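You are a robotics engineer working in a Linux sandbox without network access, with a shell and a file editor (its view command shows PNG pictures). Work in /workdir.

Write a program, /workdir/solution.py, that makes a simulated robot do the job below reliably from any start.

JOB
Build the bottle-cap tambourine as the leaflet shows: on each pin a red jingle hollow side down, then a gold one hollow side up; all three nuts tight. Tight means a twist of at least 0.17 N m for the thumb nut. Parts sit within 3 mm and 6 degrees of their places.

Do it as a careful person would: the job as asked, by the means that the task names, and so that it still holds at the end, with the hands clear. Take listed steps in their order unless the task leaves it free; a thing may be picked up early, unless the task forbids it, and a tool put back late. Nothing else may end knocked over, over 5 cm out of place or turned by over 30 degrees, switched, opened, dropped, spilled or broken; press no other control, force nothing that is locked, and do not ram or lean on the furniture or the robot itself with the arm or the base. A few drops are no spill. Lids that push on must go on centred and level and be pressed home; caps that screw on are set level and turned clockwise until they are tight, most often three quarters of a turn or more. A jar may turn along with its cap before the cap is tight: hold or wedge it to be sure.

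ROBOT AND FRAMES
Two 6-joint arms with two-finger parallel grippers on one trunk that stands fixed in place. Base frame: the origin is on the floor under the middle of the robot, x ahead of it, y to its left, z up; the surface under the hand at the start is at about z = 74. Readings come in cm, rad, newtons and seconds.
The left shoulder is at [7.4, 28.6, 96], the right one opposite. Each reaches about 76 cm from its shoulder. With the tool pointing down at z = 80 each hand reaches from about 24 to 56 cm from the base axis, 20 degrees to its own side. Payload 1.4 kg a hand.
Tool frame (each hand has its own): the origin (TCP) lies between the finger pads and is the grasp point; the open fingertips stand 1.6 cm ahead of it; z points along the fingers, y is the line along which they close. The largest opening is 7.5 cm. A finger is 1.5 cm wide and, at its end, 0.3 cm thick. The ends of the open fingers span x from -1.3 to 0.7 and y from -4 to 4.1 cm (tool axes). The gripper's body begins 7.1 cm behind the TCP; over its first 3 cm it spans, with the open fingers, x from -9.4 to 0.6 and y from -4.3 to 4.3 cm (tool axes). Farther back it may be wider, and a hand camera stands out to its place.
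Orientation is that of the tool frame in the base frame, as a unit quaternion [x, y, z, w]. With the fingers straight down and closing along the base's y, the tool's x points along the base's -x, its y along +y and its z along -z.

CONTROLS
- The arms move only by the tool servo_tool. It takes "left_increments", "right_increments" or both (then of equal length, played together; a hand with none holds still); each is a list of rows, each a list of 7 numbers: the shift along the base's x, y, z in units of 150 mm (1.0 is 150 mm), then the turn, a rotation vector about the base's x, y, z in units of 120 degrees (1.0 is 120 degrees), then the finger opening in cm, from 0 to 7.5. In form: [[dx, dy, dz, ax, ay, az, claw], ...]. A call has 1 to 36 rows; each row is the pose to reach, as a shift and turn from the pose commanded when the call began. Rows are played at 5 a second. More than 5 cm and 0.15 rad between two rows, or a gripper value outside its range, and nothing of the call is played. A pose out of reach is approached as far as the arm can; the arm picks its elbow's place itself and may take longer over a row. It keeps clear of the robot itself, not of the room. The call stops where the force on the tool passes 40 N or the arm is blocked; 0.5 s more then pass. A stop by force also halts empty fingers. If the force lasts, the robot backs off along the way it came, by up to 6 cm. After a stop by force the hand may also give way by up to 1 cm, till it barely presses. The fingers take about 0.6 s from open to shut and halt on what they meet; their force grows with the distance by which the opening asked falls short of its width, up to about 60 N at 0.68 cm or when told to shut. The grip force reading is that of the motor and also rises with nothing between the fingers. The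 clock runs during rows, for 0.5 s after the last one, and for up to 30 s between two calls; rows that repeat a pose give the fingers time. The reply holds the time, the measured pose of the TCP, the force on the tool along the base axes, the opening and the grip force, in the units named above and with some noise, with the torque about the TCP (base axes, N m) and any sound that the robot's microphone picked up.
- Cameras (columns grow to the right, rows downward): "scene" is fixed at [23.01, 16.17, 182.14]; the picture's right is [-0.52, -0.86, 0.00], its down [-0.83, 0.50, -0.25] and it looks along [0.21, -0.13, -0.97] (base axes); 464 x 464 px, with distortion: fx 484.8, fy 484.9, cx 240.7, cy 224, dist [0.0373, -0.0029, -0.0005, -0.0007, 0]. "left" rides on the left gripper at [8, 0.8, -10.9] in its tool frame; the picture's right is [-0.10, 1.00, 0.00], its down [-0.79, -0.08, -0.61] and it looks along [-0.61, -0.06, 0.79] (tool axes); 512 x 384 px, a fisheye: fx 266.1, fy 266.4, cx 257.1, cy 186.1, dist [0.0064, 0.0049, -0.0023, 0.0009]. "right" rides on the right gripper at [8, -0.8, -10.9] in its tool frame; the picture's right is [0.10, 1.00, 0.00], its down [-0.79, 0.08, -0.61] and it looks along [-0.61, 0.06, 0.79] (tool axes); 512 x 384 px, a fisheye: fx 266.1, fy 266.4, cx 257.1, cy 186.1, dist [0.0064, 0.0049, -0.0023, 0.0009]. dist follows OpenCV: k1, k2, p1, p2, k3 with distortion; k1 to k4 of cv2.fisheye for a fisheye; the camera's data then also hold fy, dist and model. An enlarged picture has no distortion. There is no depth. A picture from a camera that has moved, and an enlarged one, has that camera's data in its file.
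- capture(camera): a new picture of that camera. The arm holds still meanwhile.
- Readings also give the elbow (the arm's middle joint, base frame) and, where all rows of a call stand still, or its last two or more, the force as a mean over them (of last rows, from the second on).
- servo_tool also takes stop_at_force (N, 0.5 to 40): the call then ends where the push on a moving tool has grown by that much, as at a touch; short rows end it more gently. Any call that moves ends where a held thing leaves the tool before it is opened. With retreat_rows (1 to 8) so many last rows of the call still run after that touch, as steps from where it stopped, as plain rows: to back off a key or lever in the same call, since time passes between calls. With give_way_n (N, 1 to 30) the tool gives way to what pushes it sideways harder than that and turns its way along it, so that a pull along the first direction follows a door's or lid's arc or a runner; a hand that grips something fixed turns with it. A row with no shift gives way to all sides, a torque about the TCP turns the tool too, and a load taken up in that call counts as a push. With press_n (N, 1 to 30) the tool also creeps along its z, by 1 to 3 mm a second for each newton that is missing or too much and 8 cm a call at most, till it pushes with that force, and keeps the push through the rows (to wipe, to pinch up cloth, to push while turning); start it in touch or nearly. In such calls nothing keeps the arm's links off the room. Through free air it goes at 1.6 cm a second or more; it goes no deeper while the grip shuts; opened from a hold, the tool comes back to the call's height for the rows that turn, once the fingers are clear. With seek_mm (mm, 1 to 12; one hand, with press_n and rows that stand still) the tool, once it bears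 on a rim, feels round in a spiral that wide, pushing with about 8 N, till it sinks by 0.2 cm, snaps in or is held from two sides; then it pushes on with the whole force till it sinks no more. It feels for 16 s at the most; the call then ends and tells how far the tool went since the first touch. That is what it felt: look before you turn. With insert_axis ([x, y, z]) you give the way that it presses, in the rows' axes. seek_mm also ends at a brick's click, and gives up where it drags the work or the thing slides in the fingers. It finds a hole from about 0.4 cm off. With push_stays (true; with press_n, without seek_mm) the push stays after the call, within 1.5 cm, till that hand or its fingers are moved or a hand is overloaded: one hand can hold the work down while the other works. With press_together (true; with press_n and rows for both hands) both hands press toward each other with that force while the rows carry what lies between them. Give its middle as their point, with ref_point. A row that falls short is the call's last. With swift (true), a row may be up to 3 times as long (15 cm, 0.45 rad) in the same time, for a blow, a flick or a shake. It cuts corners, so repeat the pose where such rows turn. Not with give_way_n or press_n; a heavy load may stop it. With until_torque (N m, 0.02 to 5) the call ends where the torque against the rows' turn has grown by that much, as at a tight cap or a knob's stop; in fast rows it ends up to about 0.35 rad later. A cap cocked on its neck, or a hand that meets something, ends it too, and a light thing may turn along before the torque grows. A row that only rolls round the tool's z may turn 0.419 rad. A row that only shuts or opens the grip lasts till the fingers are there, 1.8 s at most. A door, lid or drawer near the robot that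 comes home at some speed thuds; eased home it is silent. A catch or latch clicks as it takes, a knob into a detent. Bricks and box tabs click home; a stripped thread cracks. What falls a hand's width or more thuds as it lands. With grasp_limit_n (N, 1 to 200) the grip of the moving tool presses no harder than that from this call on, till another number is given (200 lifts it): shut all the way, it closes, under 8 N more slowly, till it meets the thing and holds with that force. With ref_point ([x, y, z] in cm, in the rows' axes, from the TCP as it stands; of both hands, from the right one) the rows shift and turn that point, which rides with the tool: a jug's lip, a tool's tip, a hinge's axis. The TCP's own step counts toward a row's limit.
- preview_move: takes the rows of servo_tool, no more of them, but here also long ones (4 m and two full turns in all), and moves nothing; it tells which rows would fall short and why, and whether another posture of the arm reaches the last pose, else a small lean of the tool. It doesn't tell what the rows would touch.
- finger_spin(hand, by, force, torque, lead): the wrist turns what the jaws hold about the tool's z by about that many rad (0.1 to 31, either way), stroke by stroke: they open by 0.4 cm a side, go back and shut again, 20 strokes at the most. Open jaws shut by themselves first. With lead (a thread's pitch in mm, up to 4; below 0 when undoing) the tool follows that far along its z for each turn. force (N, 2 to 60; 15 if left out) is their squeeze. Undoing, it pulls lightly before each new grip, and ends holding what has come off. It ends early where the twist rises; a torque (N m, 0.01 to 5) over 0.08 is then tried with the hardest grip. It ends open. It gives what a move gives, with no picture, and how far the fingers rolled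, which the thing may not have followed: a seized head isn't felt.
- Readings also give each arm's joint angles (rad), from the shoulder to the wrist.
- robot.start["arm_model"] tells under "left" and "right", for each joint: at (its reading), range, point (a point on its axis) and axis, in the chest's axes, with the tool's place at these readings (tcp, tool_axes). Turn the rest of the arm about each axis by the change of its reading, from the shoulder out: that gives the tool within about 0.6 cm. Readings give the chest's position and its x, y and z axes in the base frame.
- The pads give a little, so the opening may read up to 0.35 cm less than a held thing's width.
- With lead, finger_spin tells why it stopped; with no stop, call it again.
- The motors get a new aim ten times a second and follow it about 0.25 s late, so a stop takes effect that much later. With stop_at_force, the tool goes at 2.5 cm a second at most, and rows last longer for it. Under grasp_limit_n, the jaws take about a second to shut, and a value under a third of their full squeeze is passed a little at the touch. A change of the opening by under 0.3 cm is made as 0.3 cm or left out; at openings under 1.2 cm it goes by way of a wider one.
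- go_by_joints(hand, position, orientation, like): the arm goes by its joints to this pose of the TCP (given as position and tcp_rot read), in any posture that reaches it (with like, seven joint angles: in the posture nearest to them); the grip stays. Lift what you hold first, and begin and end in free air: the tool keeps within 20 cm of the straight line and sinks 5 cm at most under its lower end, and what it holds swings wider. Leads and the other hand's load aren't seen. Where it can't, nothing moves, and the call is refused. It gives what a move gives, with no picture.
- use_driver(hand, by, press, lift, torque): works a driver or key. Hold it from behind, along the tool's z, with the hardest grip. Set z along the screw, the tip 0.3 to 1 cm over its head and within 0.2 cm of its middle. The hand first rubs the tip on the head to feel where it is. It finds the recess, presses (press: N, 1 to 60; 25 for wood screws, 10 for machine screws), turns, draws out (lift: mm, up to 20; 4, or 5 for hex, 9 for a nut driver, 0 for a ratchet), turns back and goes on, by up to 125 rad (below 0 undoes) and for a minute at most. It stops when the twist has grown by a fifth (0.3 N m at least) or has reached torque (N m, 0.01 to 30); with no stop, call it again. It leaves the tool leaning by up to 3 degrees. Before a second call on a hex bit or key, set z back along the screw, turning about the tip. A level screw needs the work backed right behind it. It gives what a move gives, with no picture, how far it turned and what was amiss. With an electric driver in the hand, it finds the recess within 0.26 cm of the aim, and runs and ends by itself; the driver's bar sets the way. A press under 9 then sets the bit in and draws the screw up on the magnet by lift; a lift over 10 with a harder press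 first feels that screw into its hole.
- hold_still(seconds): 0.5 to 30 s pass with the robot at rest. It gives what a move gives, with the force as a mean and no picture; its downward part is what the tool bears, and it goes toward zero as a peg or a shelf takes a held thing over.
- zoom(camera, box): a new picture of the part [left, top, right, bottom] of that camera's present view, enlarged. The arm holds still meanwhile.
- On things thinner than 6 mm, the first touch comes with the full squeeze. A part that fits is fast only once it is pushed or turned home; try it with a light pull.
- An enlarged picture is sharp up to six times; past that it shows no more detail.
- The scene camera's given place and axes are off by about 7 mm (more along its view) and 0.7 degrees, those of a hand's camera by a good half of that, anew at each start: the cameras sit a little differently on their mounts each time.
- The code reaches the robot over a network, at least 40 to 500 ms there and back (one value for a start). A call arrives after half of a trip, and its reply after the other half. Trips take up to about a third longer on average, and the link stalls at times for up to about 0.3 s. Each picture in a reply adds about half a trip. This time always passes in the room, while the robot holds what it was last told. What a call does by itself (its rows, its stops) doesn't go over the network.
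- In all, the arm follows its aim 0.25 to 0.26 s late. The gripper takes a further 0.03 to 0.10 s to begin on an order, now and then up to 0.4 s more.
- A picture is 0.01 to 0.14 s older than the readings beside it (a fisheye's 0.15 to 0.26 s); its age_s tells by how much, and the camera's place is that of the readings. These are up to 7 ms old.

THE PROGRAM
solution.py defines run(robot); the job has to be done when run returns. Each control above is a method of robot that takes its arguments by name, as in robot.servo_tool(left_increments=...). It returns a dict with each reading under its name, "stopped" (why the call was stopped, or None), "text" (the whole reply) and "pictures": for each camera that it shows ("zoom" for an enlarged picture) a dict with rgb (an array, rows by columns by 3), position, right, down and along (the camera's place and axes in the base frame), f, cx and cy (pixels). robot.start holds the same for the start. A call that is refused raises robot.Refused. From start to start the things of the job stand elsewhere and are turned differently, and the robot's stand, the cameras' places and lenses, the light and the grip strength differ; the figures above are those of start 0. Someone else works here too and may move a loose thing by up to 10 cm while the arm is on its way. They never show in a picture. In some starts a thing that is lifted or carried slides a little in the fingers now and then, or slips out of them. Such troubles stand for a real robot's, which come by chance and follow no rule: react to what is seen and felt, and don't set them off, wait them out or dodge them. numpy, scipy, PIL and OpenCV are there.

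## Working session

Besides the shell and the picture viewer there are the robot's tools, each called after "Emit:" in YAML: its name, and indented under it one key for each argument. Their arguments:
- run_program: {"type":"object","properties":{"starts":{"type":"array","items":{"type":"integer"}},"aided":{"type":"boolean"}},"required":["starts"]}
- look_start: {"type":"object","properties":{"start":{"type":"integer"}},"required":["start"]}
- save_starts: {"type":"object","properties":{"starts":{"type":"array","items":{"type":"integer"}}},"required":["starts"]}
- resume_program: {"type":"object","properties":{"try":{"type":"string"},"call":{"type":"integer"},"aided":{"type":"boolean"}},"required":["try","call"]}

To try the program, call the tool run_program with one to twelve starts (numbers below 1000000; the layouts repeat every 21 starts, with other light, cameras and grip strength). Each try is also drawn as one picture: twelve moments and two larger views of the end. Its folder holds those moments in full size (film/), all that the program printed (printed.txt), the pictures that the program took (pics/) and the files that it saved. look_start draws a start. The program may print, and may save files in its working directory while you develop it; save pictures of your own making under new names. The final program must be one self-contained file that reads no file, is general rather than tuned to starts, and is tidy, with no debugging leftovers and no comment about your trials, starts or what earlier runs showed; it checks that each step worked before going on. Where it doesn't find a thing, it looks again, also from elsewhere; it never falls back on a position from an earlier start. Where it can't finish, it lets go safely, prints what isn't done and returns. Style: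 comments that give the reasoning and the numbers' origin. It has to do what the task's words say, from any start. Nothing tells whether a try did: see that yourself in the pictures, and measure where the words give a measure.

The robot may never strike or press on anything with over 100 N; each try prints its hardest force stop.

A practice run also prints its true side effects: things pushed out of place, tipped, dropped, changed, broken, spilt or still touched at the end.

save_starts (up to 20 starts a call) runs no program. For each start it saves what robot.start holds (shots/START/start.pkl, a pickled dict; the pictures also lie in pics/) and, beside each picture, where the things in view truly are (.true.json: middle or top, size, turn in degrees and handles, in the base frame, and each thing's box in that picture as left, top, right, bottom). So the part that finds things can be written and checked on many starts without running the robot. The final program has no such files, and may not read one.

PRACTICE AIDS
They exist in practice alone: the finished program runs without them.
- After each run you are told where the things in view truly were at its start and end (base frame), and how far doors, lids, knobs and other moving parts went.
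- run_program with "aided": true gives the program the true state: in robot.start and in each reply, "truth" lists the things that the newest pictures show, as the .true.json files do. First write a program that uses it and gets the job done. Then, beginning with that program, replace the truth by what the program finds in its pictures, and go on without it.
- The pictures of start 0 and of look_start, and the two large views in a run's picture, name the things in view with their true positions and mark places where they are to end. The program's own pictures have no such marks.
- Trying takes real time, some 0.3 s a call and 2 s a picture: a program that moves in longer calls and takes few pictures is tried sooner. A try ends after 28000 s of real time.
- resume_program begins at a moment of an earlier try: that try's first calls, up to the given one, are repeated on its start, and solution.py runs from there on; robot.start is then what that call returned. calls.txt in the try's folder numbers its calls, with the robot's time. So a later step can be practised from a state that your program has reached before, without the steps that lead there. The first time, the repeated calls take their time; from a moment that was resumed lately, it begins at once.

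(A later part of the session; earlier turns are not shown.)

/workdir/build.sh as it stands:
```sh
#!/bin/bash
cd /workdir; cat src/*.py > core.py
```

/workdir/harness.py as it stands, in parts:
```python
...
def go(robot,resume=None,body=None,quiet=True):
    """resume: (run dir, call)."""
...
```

```bash
cd /workdir && cat src/50_job.py
```

```text
# ---------------------------------------------------------------- the job

CARRY = 83.0            # TCP height at which a held part clears the bolts by a finger's breadth
NEAR = 28.0             # nearer to the trunk than this x, a hand may meet the robot itself
LEANS = (0.0, 0.1, 0.2, 0.3, 0.4, 0.5, 0.58, 0.66, -0.15, -0.3)    # rad; leaning the fingers outward adds up to 16 cm of reach
RING_WIDTH = HOOP_OUTER - HOOP_INNER


class Stance:
    """One way for a hand to hold a part that stands at some place."""

    def __init__(self, arm, lean, yaw, T, cost):
        self.arm, self.lean, self.yaw, self.pose, self.cost = arm, lean, yaw, T, cost

    @cached_property
    def roomy(self):
        T = self.pose
        return T[0, 3] > NEAR or self.arm.has_room(at_height(T, CARRY), shifted(T, [-0.7, 0, 0]))


def ring_grips(leans):
    """Hand poses in a ring's frame (origin on its top): across its width, midway between two posts."""
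    for lean in leans:
        for k in np.arange(8) + 0.5:
            for way in (1, -1):
                R = hand_axes(k * np.pi / 4 + way * np.pi / 2, lean)
                # The fingertips span x from -1.3 to 0.7; their lowest corner stays just over the ring's underside.
                yield lean, pose(R, post_at(k) + (np.sin(lean) - 0.78) * UP - R @ [-0.3, 0, FINGERTIP])


class Job(Bench):
    def __init__(self, robot):
        super().__init__(robot)
        self.carried = None                 # (kind, stance, pose in the tool's frame) of a part in a hand
        self.turned = dict.fromkeys(BOLTS, 0.0)     # rad that each nut has been screwed on
        self.tight = []
        self.settled = None                 # where the hoop was put to be worked on

    # -- planning a carry

    def stances(self, kind, place, among=None):
        """The ways to hold a part at place. Small leans and rolls and a well bent elbow cost least."""
        discs, hand, found = self.obstacles(place), hand_points(kind.opening), []
        for arm, lean in among or [(arm, lean) for arm in self.arms for lean in LEANS]:
            for roll in (0, 0.5, -0.5, 1, -1, 1.5, -1.5):
                yaw = arm.bearing(place) + roll
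                T = kind.grip(place, yaw, lean)
                bent = arm.bend(T, at_height(T, CARRY))
                if bent > 0.35 and clearance(apply(T, hand), discs) > 0.15:
                    cost = abs(lean) + 0.4 * abs(roll) + 1.5 * max(0, 0.8 - bent)
                    found.append(Stance(arm, lean, yaw, T, cost + 2 * (clearance(apply(T, hand), self.tall_things) < 0)))
        return found

    def pair_up(self, firsts, lasts):
        """The cheapest two stances of one arm and one lean; with the lean kept, the part stays level."""
        pairs = [(a, b) for a in firsts for b in lasts if a.arm is b.arm and a.lean == b.lean]
        for a, b in sorted(pairs, key=lambda pair: pair[0].cost + pair[1].cost):
            self.park(self.other(a.arm))
            if a.roomy and b.roomy:
                return a, b

    def free_spots(self, near):
        """Places on the bare table, in easy reach and with room for the fingers, the nearest first."""
        spots = np.stack([GRID_X, GRID_Y, np.full_like(GRID_X, TABLE)], -1)[::5, ::5][self.room[::5, ::5] > 3.5]
        discs = self.obstacles(near) + [[*self.hoop[:2, 3], HOOP_OUTER + 1, CARRY]]
        return sorted((p for p in spots if p[0] > NEAR and 25 < min(apart(p, arm.base) for arm in self.arms) < 46
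                       and clearance(p[None] - 9 * UP, discs) > 4), key=lambda p: apart(p, near))

    # -- small parts

    def pick(self, kind, place, stance):
        arm = stance.arm
        log(kind.name, "from", place, arm.name, "lean", stance.lean, "roll %.1f" % (stance.yaw - arm.bearing(place)), "t", arm.reply["t"])
        arm.opening = kind.opening
        arm.arrive(*arm.way_to(raised(stance.pose, kind.high + 1.8), CARRY))
        seen = self.find_part(arm, kind, place)
        grip = kind.grip(seen, stance.yaw, stance.lean)
        arm.arrive(raised(grip, kind.high + 1.2), grip, pace=1.5)
        log("   grip off", gap(arm.pose, grip)[:3])
        arm.grip(15, 2 * kind.radius)
        self.loose[kind] = [p for p in self.loose[kind] if p is not place]
        self.carried = kind, stance, inverse(arm.pose) @ flat_pose(seen)
        arm.move(raised(arm.pose, 1.2), pace=0.5)       # slowly off the peg

    def let_go(self):
        kind, stance, _ = self.carried
        stance.arm.fingers(kind.opening)
        self.carried = None

    def set_down(self, goal, stance):
        kind, _, held = self.carried
        arm, R = stance.arm, stance.pose[:3, :3]
        T = pose(R, goal - R @ held[:3, 3])
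        arm.move(*arm.way_to(raised(T, 1.5), CARRY))
        arm.move(raised(T, -0.15), pace=0.5, free=False)
        self.let_go()
        arm.rise(CARRY)
        self.loose[kind].append(goal)

    def ferry(self, kind, place, suits):
        """Move a part to the nearest free spot that suits."""
        firsts = self.stances(kind, place)
        for spot in [spot for spot in self.free_spots(place) if suits(spot)][:25] if firsts else []:
            plan = self.pair_up(firsts, self.stances(kind, spot, {(a.arm, a.lean): 0 for a in firsts}))
            if plan:
                log("ferry to", spot)
                self.pick(kind, place, plan[0])
                return self.set_down(spot, plan[1])
        raise Trouble("no hand can move the %s at %s" % (kind.name, np.round(place[:2])))

    def thread(self, k, stance):
        """Bring the held part's hole onto post k. Returns the hand's pose with the hole at the post's tip."""
        kind, first, held = self.carried
        arm, axes = stance.arm, stance.pose[:3, :3]
        tip = apply(self.hoop, post_at(k) + UP * (PIN_HIGH if k in PINS else BOLT_HIGH))
        for attempt in range(5):
            point = apply(held, kind.mouth * UP)
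            q = arm.joints_for(pose(axes, tip - axes @ point))
            if q is None:
                break
            hover = arm.pose_at(arm.sunk(q, point, tip[2] + kind.radius + kind.mouth + 0.2))    # from there the tip shows
            arm.arrive(*arm.way_to(hover, CARRY))
            held = self.held_part(arm, kind, held)
            self.carried, point = (kind, first, held), apply(held, kind.mouth * UP)
            tip, _ = self.tip_of(arm, k)
            log("   miss", arm.landing(arm.q, [point], [tip]))
            for look in range(3):
                t = arm.reply["t"]
                good = arm.aim([point], [tip], 0.05)
                if not good:
                    break
                tip, _ = self.tip_of(arm, k)
                log("   aimed", "%.1f s" % (arm.reply["t"] - t), arm.landing(arm.q, [point], [tip]))
                if np.linalg.norm(arm.landing(arm.q, [point], [tip])) < 0.09:
                    break
            if not good:
                continue
            R = arm.pose_at(arm.sunk(arm.q, point, tip[2]))[:3, :3]
            entry, depth = pose(R, tip - R @ point), 0.8 if kind is NUT else 1.2
            arm.sink(point, tip[2] - 0.5, raised(entry, -depth))
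            log("   down", apply(arm.pose, point) - tip, arm.reply[arm.name + "_force"])
            if apply(arm.pose, point)[2] < tip[2] - depth / 3:      # a part that stands on the tip stays above it
                return entry
            log("   BLOCKED")
            arm.move(raised(arm.pose, 1.2), pace=0.6, free=False)
        raise Trouble("the %s does not go onto its post" % kind.name)

    def fit_part(self, kind, k):
        """Take a waiting part and put it on post k."""
        if not self.loose[kind]:
            raise Trouble("a %s is missing" % kind.name)
        self.bring_hoop_near()
        lasts = self.stances(kind, apply(self.hoop, post_at(k) + (SEAT[kind] + 0.5) * UP))
        place = min(self.loose[kind], key=lambda p: apart(p, self.hoop[:3, 3]))
        plan = self.pair_up(self.stances(kind, place), lasts)
        if not plan:
            among = {(b.arm, b.lean): 0 for b in lasts}
            self.ferry(kind, place, lambda spot: any(a.bend(kind.grip(spot, a.bearing(spot), lean)) > 0.7 for a, lean in among))
            place = self.loose[kind][-1]
            plan = self.pair_up(self.stances(kind, place), lasts)
        if not plan:
            raise Trouble("no hand can bring the %s to its post" % kind.name)
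        arm = plan[0].arm
        self.pick(kind, place, plan[0])
        log("   to post", k, "roll %.1f" % (plan[1].yaw - arm.bearing(plan[1].pose[:3, 3])))
        entry = self.thread(k, plan[1])
        if kind is not NUT:     # let go about 0.5 cm over the seat
            arm.move(raised(entry, {RED: -1.4, GOLD: -1.6, BEAD: -3.9}[kind]), pace=0.5, free=False)
        self.let_go()
        arm.move(raised(entry, 1.0), pace=1.2, rest=1)
        seat = apply(self.hoop, post_at(k) + (SEAT[kind] + 0.5 * (kind is NUT)) * UP)
        self.find_part(arm, kind, seat, 0.8)
        self.fitted[kind].append(k)

    # -- the hoop as a whole

    def work_place(self):
        """Where the hoop should lie: the right hand serves all posts, and the left brings the teal hoop.

        Returns that place and the loose parts that stand in the way there.
        """
        here = self.hoop[:3, 3]
        parts = [(kind, p) for kind in POSTS for p in self.loose[kind] if p[2] < HOOP_TOP]
        need = min(HOOP_OUTER + 1, self.room_at(here)[0] - 0.3)
        best = (np.inf, here, [])
        for goal in [here] + [np.array([x, y, HOOP_TOP]) for x in range(37, 56) for y in range(-15, 16)]:
            way = np.linspace(here, goal, 12)
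            far = max(0, apart(goal, self.right.base) - 47) + max(0, apart(goal, self.left.base) - 54)
            cost = far + 0.1 * apart(goal, here) + 2 * (goal is not here)
            if cost < best[0] and self.room_at(way).min() > need:
                in_way = [(kind, p) for kind, p in parts if goal is not here and min(apart(p, w) for w in way[1:]) < HOOP_OUTER + 3]
                best = min(best, (cost + len(in_way), goal, in_way), key=lambda choice: choice[0])
        return best[1:]

    def bring_hoop_near(self):
        here = self.hoop[:3, 3]
        if self.settled is not None and apart(here, self.settled) < 3:
            return
        goal, in_way = self.work_place()
        log("work place", goal, len(in_way))
        for kind, place in in_way:
            self.ferry(kind, place, lambda spot: min(apart(spot, w) for w in np.linspace(here, goal, 12)) > HOOP_OUTER + 5)
        self.slide_hoop(flat_pose(goal, yaw_of(self.hoop)), 1.5, np.pi)
        self.settled = self.hoop[:3, 3]

    def slide_plan(self, goal):
        """The arm and grip that take the hoop farthest toward goal, and the share of the way that they manage."""
        discs, plans = self.obstacles(hoop=False), []
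        for lean, G in ring_grips((0, 0.25, 0.5)):
            G = raised(G, CAP * self.capped)
            if clearance(apply(self.hoop @ G, hand_points(RING_WIDTH + 0.3)), self.post_discs(self.hoop)) < 0:
                continue
            for arm in self.arms:
                done = 0
                for share in np.linspace(0, 1, 11):
                    T = between(self.hoop, goal, share) @ G
                    if T[0, 3] < NEAR or arm.bend(T, raised(T, 5)) < 0.5 or clearance(apply(T, hand_points(5)), discs) < 0.2:
                        break
                    done = share
                if done:
                    plans.append((done - 0.1 * lean + 0.02 * arm.bend(self.hoop @ G), arm, G, done))
        if not plans:
            raise Trouble("no hand can shift the hoop")
        return max(plans, key=lambda plan: plan[0])[1:]

    def slide_hoop(self, goal, near, angle):
        """Slide the hoop over the table by its rim, till it is within near (cm) and angle (rad) of goal."""
        for _ in range(6):
            miss = gap(goal, self.hoop)
            if np.linalg.norm(miss[:2]) < near and abs(miss[5]) < angle:
                return
            arm, G, share = self.slide_plan(goal)
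            log("slide", miss[:2], "%.0f" % np.degrees(miss[5]), arm.name, "share", share, "t", arm.reply["t"])
            self.park(self.other(arm))
            arm.opening = 5.0
            arm.arrive(*arm.way_to(raised(self.hoop @ G, 5), CARRY + 1))
            start = self.refit_hoop(arm.capture(), 1.0)
            start = flat_pose(start[:3, 3], yaw_of(start))
            arm.arrive(raised(start @ G, 2), start @ G, pace=1.5)
            arm.grip(30, RING_WIDTH)
            held = inverse(arm.pose) @ self.hoop
            way = [raised(between(start, goal, s) @ G, 0.1) for s in np.linspace(0, share, 12)[1:]]
            arm.move(*way, pace=2.0, free=False)
            arm.relax()
            slid = arm.pose @ held
            self.hoop = flat_pose([*slid[:2, 3], HOOP_TOP], yaw_of(slid))
            arm.fingers(5.0)
            arm.move(raised(arm.pose, 5), pace=1.5, rest=1)
            self.refit_hoop(arm.capture(), 1.0)
        raise Trouble("the hoop does not get to its place")

    # -- the teal hoop

    def teal_grip(self, arm):
        """The grip on the teal hoop nearest to the arm."""
        grips = sorted((G for _, G in ring_grips([0])), key=lambda G: apart((self.teal @ G)[:3, 3], arm.base))
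        for G in grips:
            T = self.teal @ G
            if (arm.bend(T, raised(T, 8)) > 0.4 and clearance(apply(T, hand_points(5)), self.obstacles(self.teal)) > 0
                    and (T[0, 3] > NEAR or arm.has_room(raised(T, 8), T))):
                return G
        raise Trouble("no hand can take the teal hoop")

    def take_teal(self, arm):
        """Lift the teal hoop; returns its pose in the tool's frame."""
        self.park(self.other(arm))
        arm.opening = 5.0
        for height in (6, 2):       # the first look shows its holes, between which it is taken
            G = self.teal_grip(arm)
            arm.arrive(*arm.way_to(raised(self.teal @ G, height), CARRY + 1))
            view = arm.capture()
            seen = view.pose @ self.find_teal(view, inverse(view.pose) @ self.teal, 1.0)
            self.teal = flat_pose([*seen[:2, 3], self.teal[2, 3]], yaw_of(seen))
        ring = flat_pose(seen[:3, 3], yaw_of(seen))
        arm.arrive(ring @ G, pace=1.5)
        arm.grip(200, RING_WIDTH)
        held = inverse(arm.pose) @ ring
        arm.move(raised(arm.pose, 1.5), pace=0.5)
        arm.move(at_height(arm.pose, CARRY + 2), rest=1)
        was = held  # DEV
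        held = arm.mount @ self.find_teal(arm.capture(), inverse(arm.mount) @ held, 0.6)
        log("   held", gap(held, was)[:3], np.degrees(gap(held, was)[3:]))
        return held

    def fit_teal(self):
        """Lower the teal hoop over all three bolts at once."""
        self.bring_hoop_near()
        arm = self.left
        log("teal t", arm.reply["t"])
        held = self.take_teal(arm)
        turns = sorted((held @ flat_pose([0, 0, 0], k * np.pi / 4) for k in range(8)),
                       key=lambda Z: apart((self.hoop @ inverse(Z))[:3, 3], arm.base))
        held = next((Z for Z in turns if arm.bend(*(raised(self.hoop @ inverse(Z), z) for z in (CAP, 9))) > 0.5), None)
        if held is None:
            raise Trouble("the teal hoop cannot be brought over the bolts")
        holes = [post_at(k) - HOOP_THICK * UP for k in BOLTS]
        H = self.hoop
        for attempt in range(5):
            entry = raised(flat_pose(H[:3, 3], yaw_of(H)) @ inverse(held), BOLT_HIGH + HOOP_THICK)
            hover = arm.pose_at(arm.sunk(arm.joints_for(entry), held[:3, 3], H[2, 3] + BOLT_HIGH + HOOP_THICK + 0.7))
            arm.arrive(*arm.way_to(hover, CARRY + 2))
            for look in range(4):
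                view = arm.capture()
                H = self.refit_hoop(view, least=0.15)
                held = arm.mount @ self.find_teal(view, inverse(arm.mount) @ held, 0.3)
                points, tips = apply(held, holes), apply(H, [post_at(k) + BOLT_HIGH * UP for k in BOLTS])
                miss = np.linalg.norm(arm.landing(arm.q, points, tips), axis=1).max()
                log("   miss", arm.landing(arm.q, points, tips).ravel(), "heights", (apply(arm.pose, points) - tips)[:, 2])
                if miss < 0.1 or miss > 0.3 or look == 3 or not arm.aim(points, tips, 0.07):
                    break
            if miss > 0.1:
                continue
            point, tip = points.mean(0), tips.mean(0)
            entry = arm.pose_at(arm.sunk(arm.q, point, tip[2]))
            arm.sink(point, tip[2] - 0.5, raised(entry, -1.2))
            view = arm.capture()
            seen = view.pose @ self.find_teal(view, inverse(arm.mount) @ held, 0.6)
            log("   down", (apply(arm.pose, points) - tips)[:, 2], (apply(seen, holes) - tips)[:, 2], arm.reply[arm.name + "_force"])
            if (apply(seen, holes) - tips)[:, 2].max() < -0.3:
                break
            arm.move(raised(arm.pose, 1.5), pace=0.6, free=False)
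        else:
            raise Trouble("the teal hoop does not go over the bolts")
        arm.move(raised(entry, -2.2), pace=0.4, free=False)
        arm.fingers(5.0)
        self.capped = True
        arm.move(raised(entry, 2), pace=1.2, rest=1)
        self.refit_hoop(arm.capture())

    # -- the nuts

    def face_bolt(self, k):
        """Turn the hoop so that bolt k is on the right arm's side, where the upright hand can roll freely."""
        self.bring_hoop_near()
        centre = self.hoop[:3, 3]
        side = self.right.bearing(centre) + np.pi + 0.4     # a little away from the left hand
        self.slide_hoop(flat_pose(centre, side - k * np.pi / 4), 3.0, 0.25)

    def hold_down(self, k):
        """The left fingertips press on the teal hoop opposite bolt k, the hand leaning away from the right one."""
        arm = self.left
        arm.opening = 0

        def touch(R):
            return pose(R, apply(self.hoop, post_at(k + 4) + CAP * UP) - R @ [-0.3, 0, FINGERTIP])

        for yaw in (0, 0.3, 0.6, 0.9):
            R = turn([0, 0, yaw]) @ turn([-0.7, 0, 0]) @ hand_axes(0)
            if arm.bend(touch(R), raised(touch(R), 5)) > 0.6:
                break
        arm.arrive(*arm.way_to(raised(touch(R), 1), CARRY + 2))
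        arm.move(raised(touch(R), -1.8), pace=0.5, free=False)      # the soft arm makes 7 N of that
        log("   hold", yaw, gap(arm.pose, touch(R))[:3], arm.reply["left_force"])
        if abs(gap(arm.pose, touch(R))[2]) > 0.8:
            raise Trouble("the left hand does not rest on the teal hoop")

    def screw_home(self, k):
        """Run the nut on bolt k down and tighten it, stroke by stroke."""
        arm, holding, idle = self.right, False, []
        self.face_bolt(k)
        self.park(self.left)
        nut = apply(self.hoop, post_at(k))
        yaw = arm.bearing(nut)

        def grip(roll):
            return NUT.grip(nut, yaw + roll, 0)

        def widest():
            for sweep in (1.8, 1.6, 1.4, 1.1, 0.8):
                if arm.bend(grip(0)) > 0.3 and arm.has_room(*(grip(r) for r in np.linspace(sweep, -sweep, 9))):
                    return sweep
            raise Trouble("the right hand has no room to turn the nut")

        arm.opening, sweep, roll = NUT.opening, None, 0.0
        while self.turned[k] < 12 * 2 * np.pi:
            turns = self.turned[k] / (2 * np.pi)
            nut[2] = HOOP_TOP + CAP + max(0, 0.55 - 0.1 * turns)        # it starts 5.5 mm up; the pitch is 1 mm
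            if sweep is None:
                arm.move(*arm.way_to(raised(grip(0), 1.5), CARRY))
                sweep = widest()
            if turns > 2 and not holding:       # only now: the press tips the teal hoop, which would lift a loose nut off
                self.hold_down(k)
                holding, sweep = True, widest()
            arm.move(*(raised(grip(r), 0.4) for r in np.linspace(roll, sweep, 10)), pace=4.3, rest=1)
            nut = self.find_part(arm, NUT, nut)
            arm.move(grip(sweep), pace=0.5)
            careful = turns > 4.2
            arm.grip(35 if careful else 12, 2 * NUT.radius)
            roll, twist = sweep, 0.0
            while roll > 0.01 - sweep and twist < TWIST:
                step = min(roll + sweep, 0.2 if twist > 0.12 else 0.5 if careful else sweep)
                arm.follow([arm.joints_for(grip(r)) for r in np.linspace(roll, roll - step, int(step / 0.11) + 3)[1:]], free=False)
                roll, self.turned[k] = roll - step, self.turned[k] + step
                torque = arm.reply["right_torque"][2]
                idle += [] if careful else [torque]
                twist = torque - np.median(idle or [0.1])
                log("      turns %.2f" % (self.turned[k] / 2 / np.pi), "twist %.2f" % twist, gap(arm.pose, grip(roll))[:3], arm.width)
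            arm.relax()
            arm.fingers(NUT.opening)
            if twist >= TWIST and careful:
                self.tight.append(k)
                log("TIGHT", k, "idle %.2f" % np.median(idle or [0.1]), "t", arm.reply["t"])
                break
        arm.rise(CARRY)
        self.left.rise(CARRY + 2)
        self.refit_hoop(arm.capture(), 1.5)
        if k not in self.tight:
            raise Trouble("the nut does not get tight")

    # -- all of it

    def next_step(self):
        """The leaflet's next step that is not done yet, as (what, how)."""
        if self.hoop is None:
            return "finding the parts", self.survey
        for kind in (RED, GOLD, BEAD):
            for k in POSTS[kind]:
                if k not in self.fitted[kind]:
                    return "a " + kind.name, lambda: self.fit_part(kind, k)
        if not self.capped:
            return "the teal hoop", self.fit_teal
        side = self.right.bearing(self.hoop[:3, 3]) + np.pi + 0.4
        for k in sorted(set(BOLTS) - set(self.tight), key=lambda k: abs(wrapped(yaw_of(self.hoop) + k * np.pi / 4 - side))):
            if k in self.fitted[NUT]:
                return "tightening a nut", lambda: self.screw_home(k)
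            return "a nut", lambda: (self.face_bolt(k), self.fit_part(NUT, k))

    def clear_hands(self):
        """Put down what is carried, let go of what is not, and lift both hands."""
        for arm in self.arms:
            if self.carried and self.carried[1].arm is arm and arm.width > 1:
                kind, stance, held = self.carried
                arm.rise(CARRY)
                for spot in self.free_spots(arm.pose[:3, 3])[:25]:
                    lasts = self.stances(kind, spot, [(arm, stance.lean)])
                    if lasts:
                        self.set_down(spot, min(lasts, key=lambda last: last.cost))
                        break
            elif arm.opening == 0 and arm.width > 1:
                arm.fingers(arm.width + 1.4)
            arm.rise(CARRY + 2)
        self.carried = None

    def build(self):
        troubles = 0
        while step := self.next_step():
            try:
                step[1]()
                troubles = 0
                checkpoint(self)
            except Trouble as trouble:
                log("TROUBLE", step[0], trouble)
                checkpoint(self)
                troubles += 1
                if troubles > MAX_TROUBLES:
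                    raise
                self.clear_hands()
                self.look_around()
        for arm in self.arms:
            self.park(arm)


TWIST = 0.3
MAX_TROUBLES = 0


def log(*words):
    print(*words)


def checkpoint(job):
    pass
```

```bash
cd /workdir && cat dev.py tape.py tmp/plan.py; ls runs | tail -30
```

```text
"""Development helpers."""
import sys; sys.path.insert(0,'/workdir')
from core import *
from tape import *
import glob, time, pickle
np.set_printoptions(precision=2,suppress=True,linewidth=220)
def replay(d):
    tp=read(d+'/tape.pkl')
    class Rb: start=unpack(tp[0][2])
    A={h:Arm(Rb,h) for h in ('left','right')}; views=[]
    for i,(name,kw,r) in enumerate(tp[1:]):
        if isinstance(r,str): continue
        if name in('capture','zoom'):
            if kw['camera']=='scene': continue
            p=list(unpack(r)['pictures'].values())[0]; v=View(A[kw['camera']],p); v.box=kw.get("box"); v.pic=p; v.call=i+1; v.width=v.arm.width; v.truth=r.get('truth'); views.append(v)
        elif 'left_position' in r:
            for a in A.values(): a.take(r)
    return Rb.start,A,views
def draw(v,pts,scale=1,im=None,crop=None):
    im=(v.rgb if im is None else im).clip(0,255).astype(np.uint8)[...,::-1]; o=np.zeros(2)
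    if crop is not None:
        x0,y0,x1,y1=[int(c) for c in crop]; P=600; im=cv2.copyMakeBorder(im,P,P,P,P,0)[y0+P:y1+P,x0+P:x1+P]; o=np.array([x0,y0])
    im=cv2.resize(im,None,fx=scale,fy=scale,interpolation=cv2.INTER_CUBIC if scale>=1 else cv2.INTER_AREA)
    for k,uv in enumerate(pts):
        c=[(0,255,0),(0,0,255),(255,0,0),(255,0,255),(0,255,255)][k%5]
        for u in np.asarray(uv).reshape(-1,2)-o:
            if np.all(np.isfinite(u)) and np.abs(u).max()<3000: cv2.circle(im,(int(round(((u[0]+.5)*scale-.5)*16)),int(round(((u[1]+.5)*scale-.5)*16))),12,c,-1,cv2.LINE_AA,4)
    return im
def sheet(ims,cols,out='/workdir/tmp/m.png'):
    h=max(i.shape[0] for i in ims); w=max(i.shape[1] for i in ims); M=np.zeros((h*((len(ims)+cols-1)//cols),w*cols,3),np.uint8)
    for k,i in enumerate(ims): M[k//cols*h:k//cols*h+i.shape[0],k%cols*w:k%cols*w+i.shape[1]]=i
    cv2.imwrite(out,M)
import harness
def overlay(f,size=400,pad=1.25):
    v=f.view; uv=np.vstack([v.pixels(apply(f.local,e[0])) for e in f.model if len(e[0])]); H,W=v.rgb.shape[:2]
    lo=np.clip(uv.min(0),0,[W,H]); hi=np.clip(uv.max(0),0,[W,H]); c=(lo+hi)/2; h=min(max(hi-lo)/2*pad,W/2)
    im=draw(v,[f.found],size/(2*int(h)),crop=[int(c[0])-int(h),int(c[1])-int(h),int(c[0])+int(h),int(c[1])+int(h)])
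    s=size/(2*int(h)); o=np.array([int(c[0])-int(h),int(c[1])-int(h)])
    for u in (uv-o+.5)*s-.5:
        if 0<=u[0]<im.shape[1]-1 and 0<=u[1]<im.shape[0]-1: im[int(round(u[1])),int(round(u[0]))]=(255,0,255)
    cv2.putText(im,'%d %.2f'%(f.call,f.share),(3,14),0,0.5,(255,255,255),1); return im
def show(fits,calls,cols=4,size=320): sheet([overlay(f,size) for c in calls for f in fits if f.call==c],cols)
def plot(series,size=(420,300),title=''):
    W,H=size; im=np.full((H,W,3),255,np.uint8); P=np.vstack([np.c_[x,y] for x,y in series]); lo,hi=P.min(0),P.max(0); hi=hi+1e-9
    f=lambda x,y:(int(30+(x-lo[0])/(hi[0]-lo[0])*(W-40)),int(H-20-(y-lo[1])/(hi[1]-lo[1])*(H-40)))
    cv2.line(im,f(lo[0],0),f(hi[0],0),(200,200,200)); cv2.line(im,f(0,lo[1]),f(0,hi[1]),(200,200,200))
    for k,(x,y) in enumerate(series):
        for a,b in zip(x,y): cv2.circle(im,f(a,b),1,[(200,0,0),(0,0,220),(0,150,0),(200,0,200),(0,160,200)][k%5],-1)
    cv2.putText(im,'%s x %.3g..%.3g y %.3g..%.3g'%(title,lo[0],hi[0],lo[1],hi[1]),(3,13),0,0.42,(0,0,0),1); return im
"""Development only: record the calls of a try, and replay them to rebuild the program's state."""
import pickle, cv2, numpy as np, time, os
def pack(r):
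    r=dict(r); ps={}
    for k,p in r.get('pictures',{}).items():
        p=dict(p); p['rgb']=cv2.imencode('.png',p['rgb'],[cv2.IMWRITE_PNG_COMPRESSION,1])[1].tobytes(); ps[k]=p
    r['pictures']=ps; return r
def unpack(r):
    r=dict(r); ps={}
    for k,p in r.get('pictures',{}).items():
        p=dict(p); p['rgb']=cv2.imdecode(np.frombuffer(p['rgb'],np.uint8),1); ps[k]=p
    r['pictures']=ps; return r
def read(path):
    out=[]
    with open(path,'rb') as f:
        while True:
            try: out.append(pickle.load(f))
            except Exception: return out
class End(BaseException): pass
class Tape:
    def __init__(s,robot,old=None,n=0,out='tape.pkl'):
        s.robot=robot; s.Refused=robot.Refused if robot else type('Refused',(Exception,),{})
        s.old=read(old) if old else None; s.n=(n or len(s.old)-1) if old else 0; s.i=0
        s.f=open(out,'wb') if robot else None
        s.start=unpack(s.old[0][2]) if old else robot.start
        s.put(('start',{},pack(s.start))); s.warned=0; s.t=0
    def put(s,e):
        if s.f: pickle.dump(e,s.f); s.f.flush()
    def __getattr__(s,name):
        if name.startswith('_'): raise AttributeError(name)
        def call(**kw):
            s.i+=1
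            if s.i<=s.n:
                e=s.old[s.i]
                if e[0]!=name: print('TAPE MISMATCH',s.i,e[0],name); raise End()
                s.put(e)
                if isinstance(e[2],str): raise s.Refused(e[2])
                r=unpack(e[2])
            else:
                if not s.robot: raise End()
                try: r=getattr(s.robot,name)(**kw)
                except s.Refused as x:
                    s.put((name,kw,str(x))); raise
                s.put((name,kw,pack(r)))
            s.t=r.get('t',s.t)
            return r
        return call
from dev import *
import core
core.log=lambda *w:None
Arm.has_room=lambda s,*p:True
Job.park=lambda s,a:None
ims=[]
for d in sorted(glob.glob('runs/024_*'))+['runs/012_start7']:
    job=harness.load(sorted(glob.glob(d+'/ck_3*.pkl'))[0],None); V=job.views
    job.pegs=[]; job.stand=None; job.loose={k:[] for k in POSTS}; job.fitted={k:[] for k in POSTS}; t=time.time(); job.take_stock(V); t1=time.time()
    goal,way=job.work_place(); t2=time.time()
    print(d[9:],job.hoop[:2,3],'->',goal[:2],'dR %.0f dL %.0f'%(apart(goal,job.right.base),apart(goal,job.left.base)),[(k.name,p[:2].round().tolist()) for k,p in way],'%.1f %.1f s'%(t1-t,t2-t1),end=' ')
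    if goal is not job.hoop[:3,3] and apart(goal,job.hoop[:3,3])>1:
        arm,G,sh=job.slide_plan(flat_pose(goal,yaw_of(job.hoop))); print(arm.name,sh,'%.1f s'%(time.time()-t2),end='')
    print()
    im=np.clip(job.room*16,0,255).astype(np.uint8)[::-1,::-1]; im=cv2.cvtColor(im.copy(),cv2.COLOR_GRAY2BGR)
    f=lambda p:(int((79.5-p[1])*2),int((94.5-p[0])*2))
    for c,D in (((0,160,255),job.low_things),((0,0,255),job.tall_things)):
        for q in D: cv2.circle(im,f(q),1,c,-1)
    cv2.circle(im,f(job.hoop[:3,3]),20,(255,0,0),1); cv2.circle(im,f(goal),20,(0,255,0),1)
    for k in (BEAD,NUT):
        for p in job.loose[k]: cv2.circle(im,f(p),2,(255,0,255),-1)
    cv2.putText(im,d[9:],(3,14),0,.5,(0,255,0),1); ims.append(im)
sheet(ims,4)
007_start7
008_start14
008_start16
009_start7
010_start28
010_start7
011_start7
011_start8
012_start7
013_start7
014_start7
015_start7
016_start7
017_start7
018_start7
019_start7
020_start7
021_start7
022_start7
023_start7
024_start1
024_start10
024_start14
024_start15
024_start16
024_start18
024_start2
024_start3
024_start4
024_start6
```

```bash
cd /workdir && ./build.sh && cat > solution.py <<'EOF'
import sys; sys.path.insert(0,'/workdir')
import harness, core
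def run(robot):
    harness.go(robot)
EOF
```

```text
(no output)
```

Emit:
run_program:
  starts: [7,1]

```text
start 7: the program ran to its end; ended at 151 s after 64 calls; force stops 0; side effects: none; picture: runs/025_start7/film.png
truly, at the start (base frame, cm): pinned hoop middle [43.4, -4.0, 76.6], turned 0.0 degrees; teal hoop middle [36.8, 26.0, 75.9], turned -90.0 degrees; red jingle middle [39.0, -27.0, 76.5], turned -101.0 degrees; gold jingle middle [44.5, -28.1, 77.0], turned -101.0 degrees; red jingle middle [38.0, -32.1, 76.5], turned -78.0 degrees; gold jingle middle [43.5, -33.2, 77.0], turned -78.0 degrees; red jingle middle [37.0, -37.2, 76.5], turned -55.0 degrees; gold jingle middle [42.5, -38.3, 77.0], turned -55.0 degrees; red jingle middle [35.9, -42.3, 76.5], turned -32.0 degrees; gold jingle middle [41.4, -43.4, 77.0], turned -32.0 degrees; red jingle middle [34.9, -47.4, 76.5], turned -9.0 degrees; gold jingle middle [40.4, -48.5, 77.0], turned -9.0 degrees; spacer bead middle [27.3, 3.1, 75.1], turned 46.0 degrees; spacer bead middle [25.3, 11.1, 75.1], turned -53.0 degrees; spacer bead middle [21.1, 8.1, 75.1], turned -74.0 degrees; thumb nut middle [28.3, -15.2, 74.4], turned -66.0 degrees
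truly, at the end (base frame, cm): pinned hoop middle [43.4, -4.0, 76.6], turned 0.0 degrees; teal hoop middle [36.8, 26.0, 75.9], turned -90.0 degrees; red jingle middle [51.8, -3.8, 75.2], turned -15.0 degrees; gold jingle middle [44.5, -28.1, 77.0], turned -101.0 degrees; red jingle middle [32.1, -22.3, 74.3], turned -55.0 degrees; gold jingle middle [43.5, -33.2, 77.0], turned -78.0 degrees; red jingle middle [36.9, -37.2, 76.5], turned -55.0 degrees; gold jingle middle [42.4, -38.3, 77.0], turned -55.0 degrees; red jingle middle [35.9, -42.3, 76.5], turned -32.0 degrees; gold jingle middle [41.4, -43.4, 77.0], turned -32.0 degrees; red jingle middle [34.9, -47.4, 76.5], turned -9.0 degrees; gold jingle middle [40.4, -48.5, 77.0], turned -9.0 degrees; spacer bead middle [27.3, 3.1, 75.1], turned 46.0 degrees; spacer bead middle [25.3, 11.1, 75.1], turned -53.0 degrees; spacer bead middle [21.1, 8.1, 75.1], turned -74.0 degrees; thumb nut middle [28.3, -15.2, 74.4], turned -66.0 degrees
t_part
    self.pick(kind, place, plan[0])
    ~~~~~~~~~^^^^^^^^^^^^^^^^^^^^^^
  File "/workdir/core.py", line 1226, in pick
    arm.grip(15, 2 * kind.radius)
    ~~~~~~~~^^^^^^^^^^^^^^^^^^^^^
  File "/workdir/core.py", line 794, in grip
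    raise Trouble("the %s fingers shut at %.1f cm instead of %.1f" % (self.name, self.width, width))
core.Trouble: the left fingers shut at 0.0 cm instead of 3.1

start 1: the program ran to its end; ended at 1878 s after 914 calls; force stops 0; side effects: none; picture: runs/025_start1/film.png
truly, at the start (base frame, cm): pinned hoop middle [49.0, -9.2, 76.6], turned 162.0 degrees; teal hoop middle [48.3, 18.7, 75.9], turned -93.0 degrees; red jingle middle [44.1, -32.4, 76.5], turned -69.0 degrees; gold jingle middle [49.3, -30.4, 77.0], turned -69.0 degrees; red jingle middle [46.0, -37.2, 76.5], turned -46.0 degrees; gold jingle middle [51.2, -35.2, 77.0], turned -46.0 degrees; red jingle middle [47.8, -42.1, 76.5], turned -23.0 degrees; gold jingle middle [53.1, -40.1, 77.0], turned -23.0 degrees; red jingle middle [49.7, -47.0, 76.5], turned 0.0 degrees; gold jingle middle [54.9, -44.9, 77.0], turned 0.0 degrees; red jingle middle [51.6, -51.8, 76.5], turned 23.0 degrees; gold jingle middle [56.8, -49.8, 77.0], turned 23.0 degrees; spacer bead middle [31.2, 0.9, 75.1], turned 96.0 degrees; spacer bead middle [26.9, 12.0, 75.1], turned 9.0 degrees; spacer bead middle [29.1, 20.1, 75.1], turned -130.0 degrees; thumb nut middle [25.4, -14.3, 74.4], turned 102.0 degrees
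truly, at the end (base frame, cm): pinned hoop middle [43.2, -6.6, 76.6], turned -88.0 degrees; teal hoop middle [43.3, -6.5, 77.5], turned 2.0 degrees; red jingle middle [43.6, -14.9, 75.2], turned 109.0 degrees; gold jingle middle [43.6, -14.9, 75.9], turned 80.0 degrees; red jingle middle [49.1, -0.5, 75.2], turned 123.0 degrees; gold jingle middle [49.0, -0.5, 75.9], turned 118.0 degrees; red jingle middle [42.9, 1.7, 75.2], turned -144.0 degrees; gold jingle middle [42.9, 1.7, 75.9], turned 147.0 degrees; red jingle middle [34.9, -6.9, 75.2], turned 107.0 degrees; gold jingle middle [35.0, -6.9, 75.9], turned -171.0 degrees; spacer bead middle [37.6, -12.6, 76.0], turned -133.0 degrees; spacer bead middle [51.5, -6.4, 76.0], turned 77.0 degrees; spacer bead middle [37.2, -0.9, 76.0], turned -65.0 degrees; thumb nut middle [51.5, -6.4, 78.4], turned 3.0 degrees; thumb nut middle [37.2, -1.0, 78.4], turned -67.0 degrees; thumb nut middle [37.6, -12.7, 78.4], turned 35.0 degrees
```

```bash
cd /workdir && cut -c1-200 runs/025_start7/log.txt | head -50; cat runs/025_start7/calls.txt | tail -20 | cut -c1-200
```

```text
[34] misfits [2.7 0.5 0.7 2.1 2.1 3.1 2.1 1.9 1.4 1.8 2.4 2.3 4.3 2.4 1.1 0.8 1.5]
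[34] hoop [41.92 -4.4  74.9 ] 0
[34] teal [35.81 25.72 76.4 ] 76.34176325826382
[34] red jingle [[34.7, -37.6], [35.8, -32.5], [33.6, -42.6], [36.9, -27.5], [32.5, -47.7]]
[34] gold jingle [[40.3, -38.9], [39.2, -43.9], [38.1, -49.0], [42.5, -28.7], [41.4, -33.8]]
[34] bead [[19.8, 8.2], [24.1, 11.2], [26.0, 3.0]]
[34] nut [[59.3, -34.4], [22.3, -11.4], [26.6, -15.5]]
[34] checkpoint
[34] work place [41.92 -4.4  74.9 ] 0
[34] red jingle from [ 36.93 -27.53  76.2 ] right lean 0.2 roll 0.0 t 69.2
[36]    found red jingle 1 [-0.08  0.16  0.09] share 0.94
[37]    grip off [-0.03 -0.01 -0.04]
[38]    width 3.04 14.3
[39]    to post 1 roll 1.0
[41]    held [ 0.06 -0.   -0.06] [-0.76 -0.54  0.15] share 0.95
[42]    hoop [ 0.08 -0.02 -0.05] [ 0.21  0.88 -0.63] share 0.74 margin 2.0
[42]    miss [[-0.28 -0.03]]
[45]    hoop [ 0.    0.05 -0.05] [ 0.22  0.87 -0.01] share 0.76 margin 2.8
[45]    aimed 5.5 s [[-0.02 -0.04]]
[46]    down [-0.09 -0.03 -1.2 ] [2.5, 1.9, -0.6]
[50]    found red jingle 1 [ 0.06  0.04 -0.13] share 0.74
[50] checkpoint
[50] ferry to [ 30.  -22.5  74. ]
[50] red jingle from [ 35.8  -32.55  76.2 ] right lean 0.0 roll 0.0 t 105.2
[52]    found red jingle 1 [-0.09  0.1  -0.02] share 0.95
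[53]    grip off [ 0.03 -0.06 -0.05]
[54]    width 3.0 14.9
[60] red jingle from [ 30.  -22.5  74. ] left lean 0.5 roll 0.0 t 38.6
[62]    found red jingle 1 [-0.11  0.32  0.24] share 0.85
[63]    grip off [ 0.93 -0.34  1.16]
[64]    width 0.0 0.0
[64] TROUBLE a red jingle the left fingers shut at 0.0 cm instead of 3.1
[64] checkpoint
[64] Traceback (most recent call last):
  File "/workdir/harness.py", line 31, in go
    try: (body or core.Job.build)(job)
         ~~~~~~~~~~~~~~~~~~~~~~~~^^^^^
  File "/workdir/core.py", line 1594, in build
    step[1]()
    ~~~~~~~^^
  File "/workdir/core.py", line 1565, in <lambda>
    return "a " + kind.name, lambda: self.fit_part(kind, k)
                                     ~~~~~~~~~~~~~^^^^^^^^^
  File "/workdir/core.py", line 1310, in fit_part
    self.pick(kind, place, plan[0])
    ~~~~~~~~~^^^^^^^^^^^^^^^^^^^^^^
  File "/workdir/core.py", line 1226, in pick
    arm.grip(15, 2 * kind.radius)
    ~~~~~~~~^^^^^^^^^^^^^^^^^^^^^
  File "/workdir/core.py", line 794, in grip
45 97.0 s zoom
46 100.9 s servo_tool
47 102.1 s servo_tool
48 103.3 s servo_tool
49 105.2 s servo_tool
50 105.3 s zoom
51 118.4 s servo_tool
52 118.5 s zoom
53 121.5 s servo_tool
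54 123.4 s servo_tool
55 124.9 s servo_tool
56 127.4 s servo_tool
57 129.2 s servo_tool
58 130.3 s servo_tool
59 132.1 s servo_tool
60 136.8 s servo_tool
61 144.7 s servo_tool
62 144.8 s zoom
63 147.8 s servo_tool
64 151.1 s servo_tool
```

View /workdir/runs/025_start1/film.png

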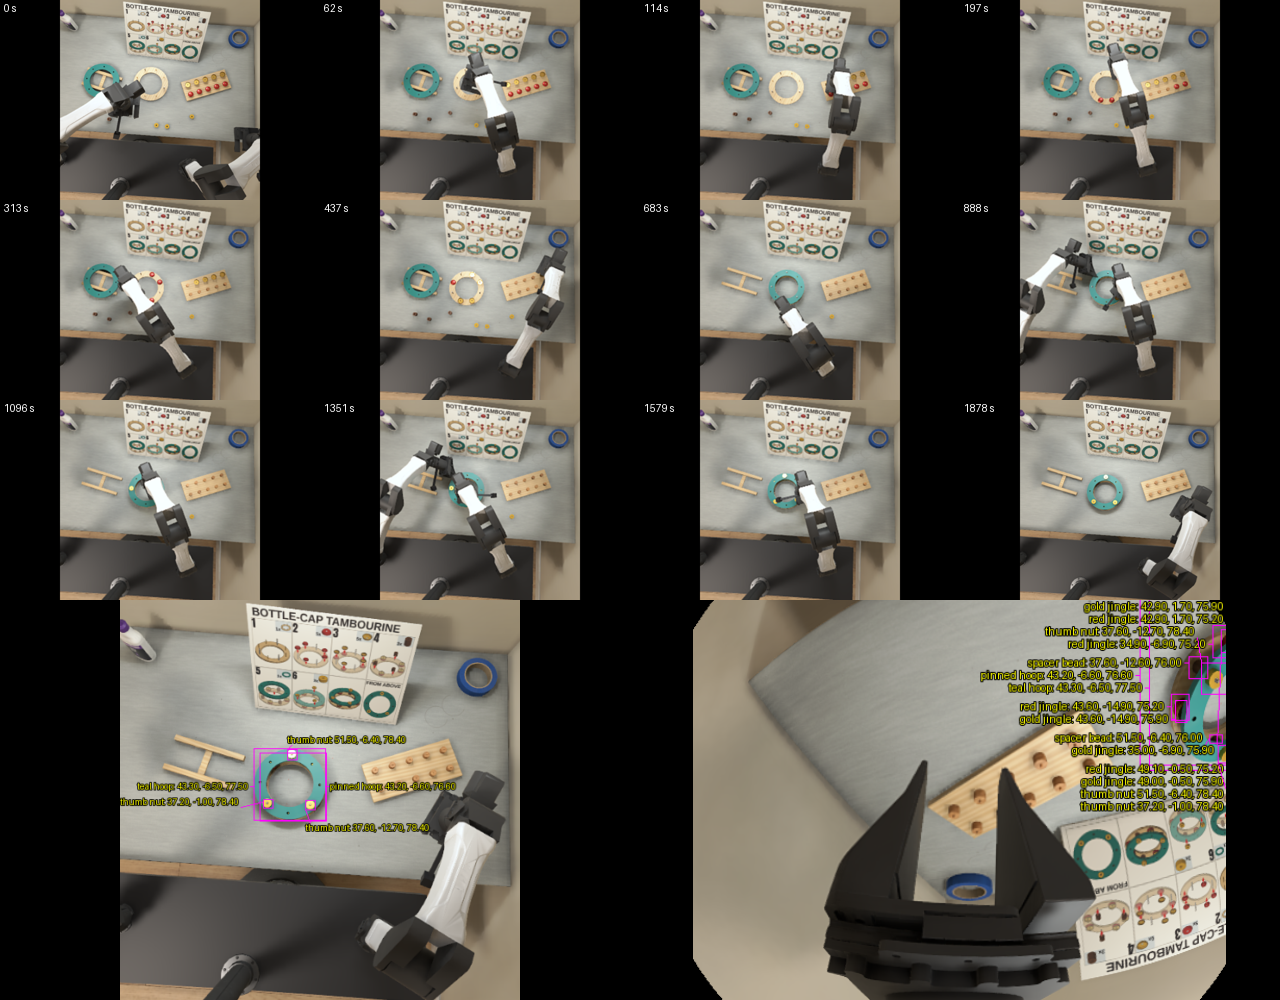

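```bash
cd /workdir && ls -l --time-style=full-iso runs/025_start1 | head -50; ls runs/025_start1/pics | wc -l; ls -l --time-style=full-iso runs/025_start1/pics | awk 'NR%40==2{print $7,$9}'; ls -l --time-style=full-iso runs/025_start7 | head; nproc; uptime
```

```text
total 183424
-rw-r--r-- 1 agent agent    20408 1970-01-01 00:00:00.000000000 +0000 calls.txt
-rw-r--r-- 1 agent agent  6367995 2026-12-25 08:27:06.148924465 +0000 ck_113.pkl
-rw-r--r-- 1 agent agent  6367991 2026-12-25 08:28:05.663324763 +0000 ck_128.pkl
-rw-r--r-- 1 agent agent  6367986 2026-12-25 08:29:05.266990838 +0000 ck_145.pkl
-rw-r--r-- 1 agent agent  6367984 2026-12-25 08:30:09.592055624 +0000 ck_163.pkl
-rw-r--r-- 1 agent agent  6367979 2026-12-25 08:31:02.428899525 +0000 ck_178.pkl
-rw-r--r-- 1 agent agent  6367979 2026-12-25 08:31:50.922997825 +0000 ck_193.pkl
-rw-r--r-- 1 agent agent  6367970 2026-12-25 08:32:41.182999945 +0000 ck_208.pkl
-rw-r--r-- 1 agent agent  6367930 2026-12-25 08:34:06.021742941 +0000 ck_233.pkl
-rw-r--r-- 1 agent agent  6367875 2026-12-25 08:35:32.228715551 +0000 ck_256.pkl
-rw-r--r-- 1 agent agent  6367823 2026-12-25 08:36:59.635010846 +0000 ck_276.pkl
-rw-r--r-- 1 agent agent  6367831 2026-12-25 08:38:23.899654440 +0000 ck_296.pkl
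-rw-r--r-- 1 agent agent  6367772 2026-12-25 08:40:52.959020687 +0000 ck_323.pkl
-rw-r--r-- 1 agent agent  6367942 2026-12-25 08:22:06.354973169 +0000 ck_34.pkl
-rw-r--r-- 1 agent agent  6367782 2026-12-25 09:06:45.684736240 +0000 ck_496.pkl
-rw-r--r-- 1 agent agent  6367724 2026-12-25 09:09:29.609714549 +0000 ck_522.pkl
-rw-r--r-- 1 agent agent  6368002 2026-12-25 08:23:48.788161912 +0000 ck_62.pkl
-rw-r--r-- 1 agent agent  6367743 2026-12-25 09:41:11.199260130 +0000 ck_704.pkl
-rw-r--r-- 1 agent agent  6367675 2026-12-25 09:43:50.499180018 +0000 ck_728.pkl
-rw-r--r-- 1 agent agent  6368002 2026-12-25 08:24:49.045794391 +0000 ck_78.pkl
-rw-r--r-- 1 agent agent  6367685 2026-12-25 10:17:30.356475204 +0000 ck_912.pkl
-rw-r--r-- 1 agent agent  6368002 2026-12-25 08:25:41.630982249 +0000 ck_93.pkl
-rw-r--r-- 1 agent agent  1835520 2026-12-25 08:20:27.365509343 +0000 ck_start.pkl
drwxr-xr-x 2 agent agent     4096 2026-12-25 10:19:05.135269210 +0000 film
-rw-r--r-- 1 agent agent  1148702 1970-01-01 00:00:00.000000000 +0000 film.png
-rw-r--r-- 1 agent agent    28102 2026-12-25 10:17:30.356475204 +0000 log.txt
drwxr-xr-x 2 agent agent    16384 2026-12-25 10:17:30.288339025 +0000 pics
-rw-r--r-- 1 agent agent        0 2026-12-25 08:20:26.849681874 +0000 printed.txt
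-rw-r--r-- 1 agent agent      101 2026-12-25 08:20:26.328764151 +0000 solution.py
-rw-r--r-- 1 agent agent 50998243 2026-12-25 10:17:36.880689710 +0000 tape.pkl
346
00:00:00.000000000 000_left.json
00:00:00.000000000 056_right.json
00:00:00.000000000 139_zoom.json
00:00:00.000000000 212_zoom.json
00:00:00.000000000 288_zoom.json
00:00:00.000000000 360_zoom.json
00:00:00.000000000 548_right.json
00:00:00.000000000 693_zoom.json
00:00:00.000000000 849_zoom.json
total 29408
-rw-r--r-- 1 agent agent    1237 1970-01-01 00:00:00.000000000 +0000 calls.txt
-rw-r--r-- 1 agent agent 6374181 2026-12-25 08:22:06.459010810 +0000 ck_34.pkl
-rw-r--r-- 1 agent agent 6374246 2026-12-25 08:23:07.666975755 +0000 ck_50.pkl
-rw-r--r-- 1 agent agent 6374487 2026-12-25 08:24:11.052207426 +0000 ck_64.pkl
-rw-r--r-- 1 agent agent 1835520 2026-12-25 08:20:28.075102641 +0000 ck_start.pkl
drwxr-xr-x 2 agent agent    4096 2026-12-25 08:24:30.966979269 +0000 film
-rw-r--r-- 1 agent agent 1230046 1970-01-01 00:00:00.000000000 +0000 film.png
-rw-r--r-- 1 agent agent    2489 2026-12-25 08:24:11.054978429 +0000 log.txt
drwxr-xr-x 2 agent agent    4096 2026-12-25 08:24:03.437150849 +0000 pics
2
 10:19:49 up  6:05,  0 users,  load average: 0.05, 0.02, 0.00
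```

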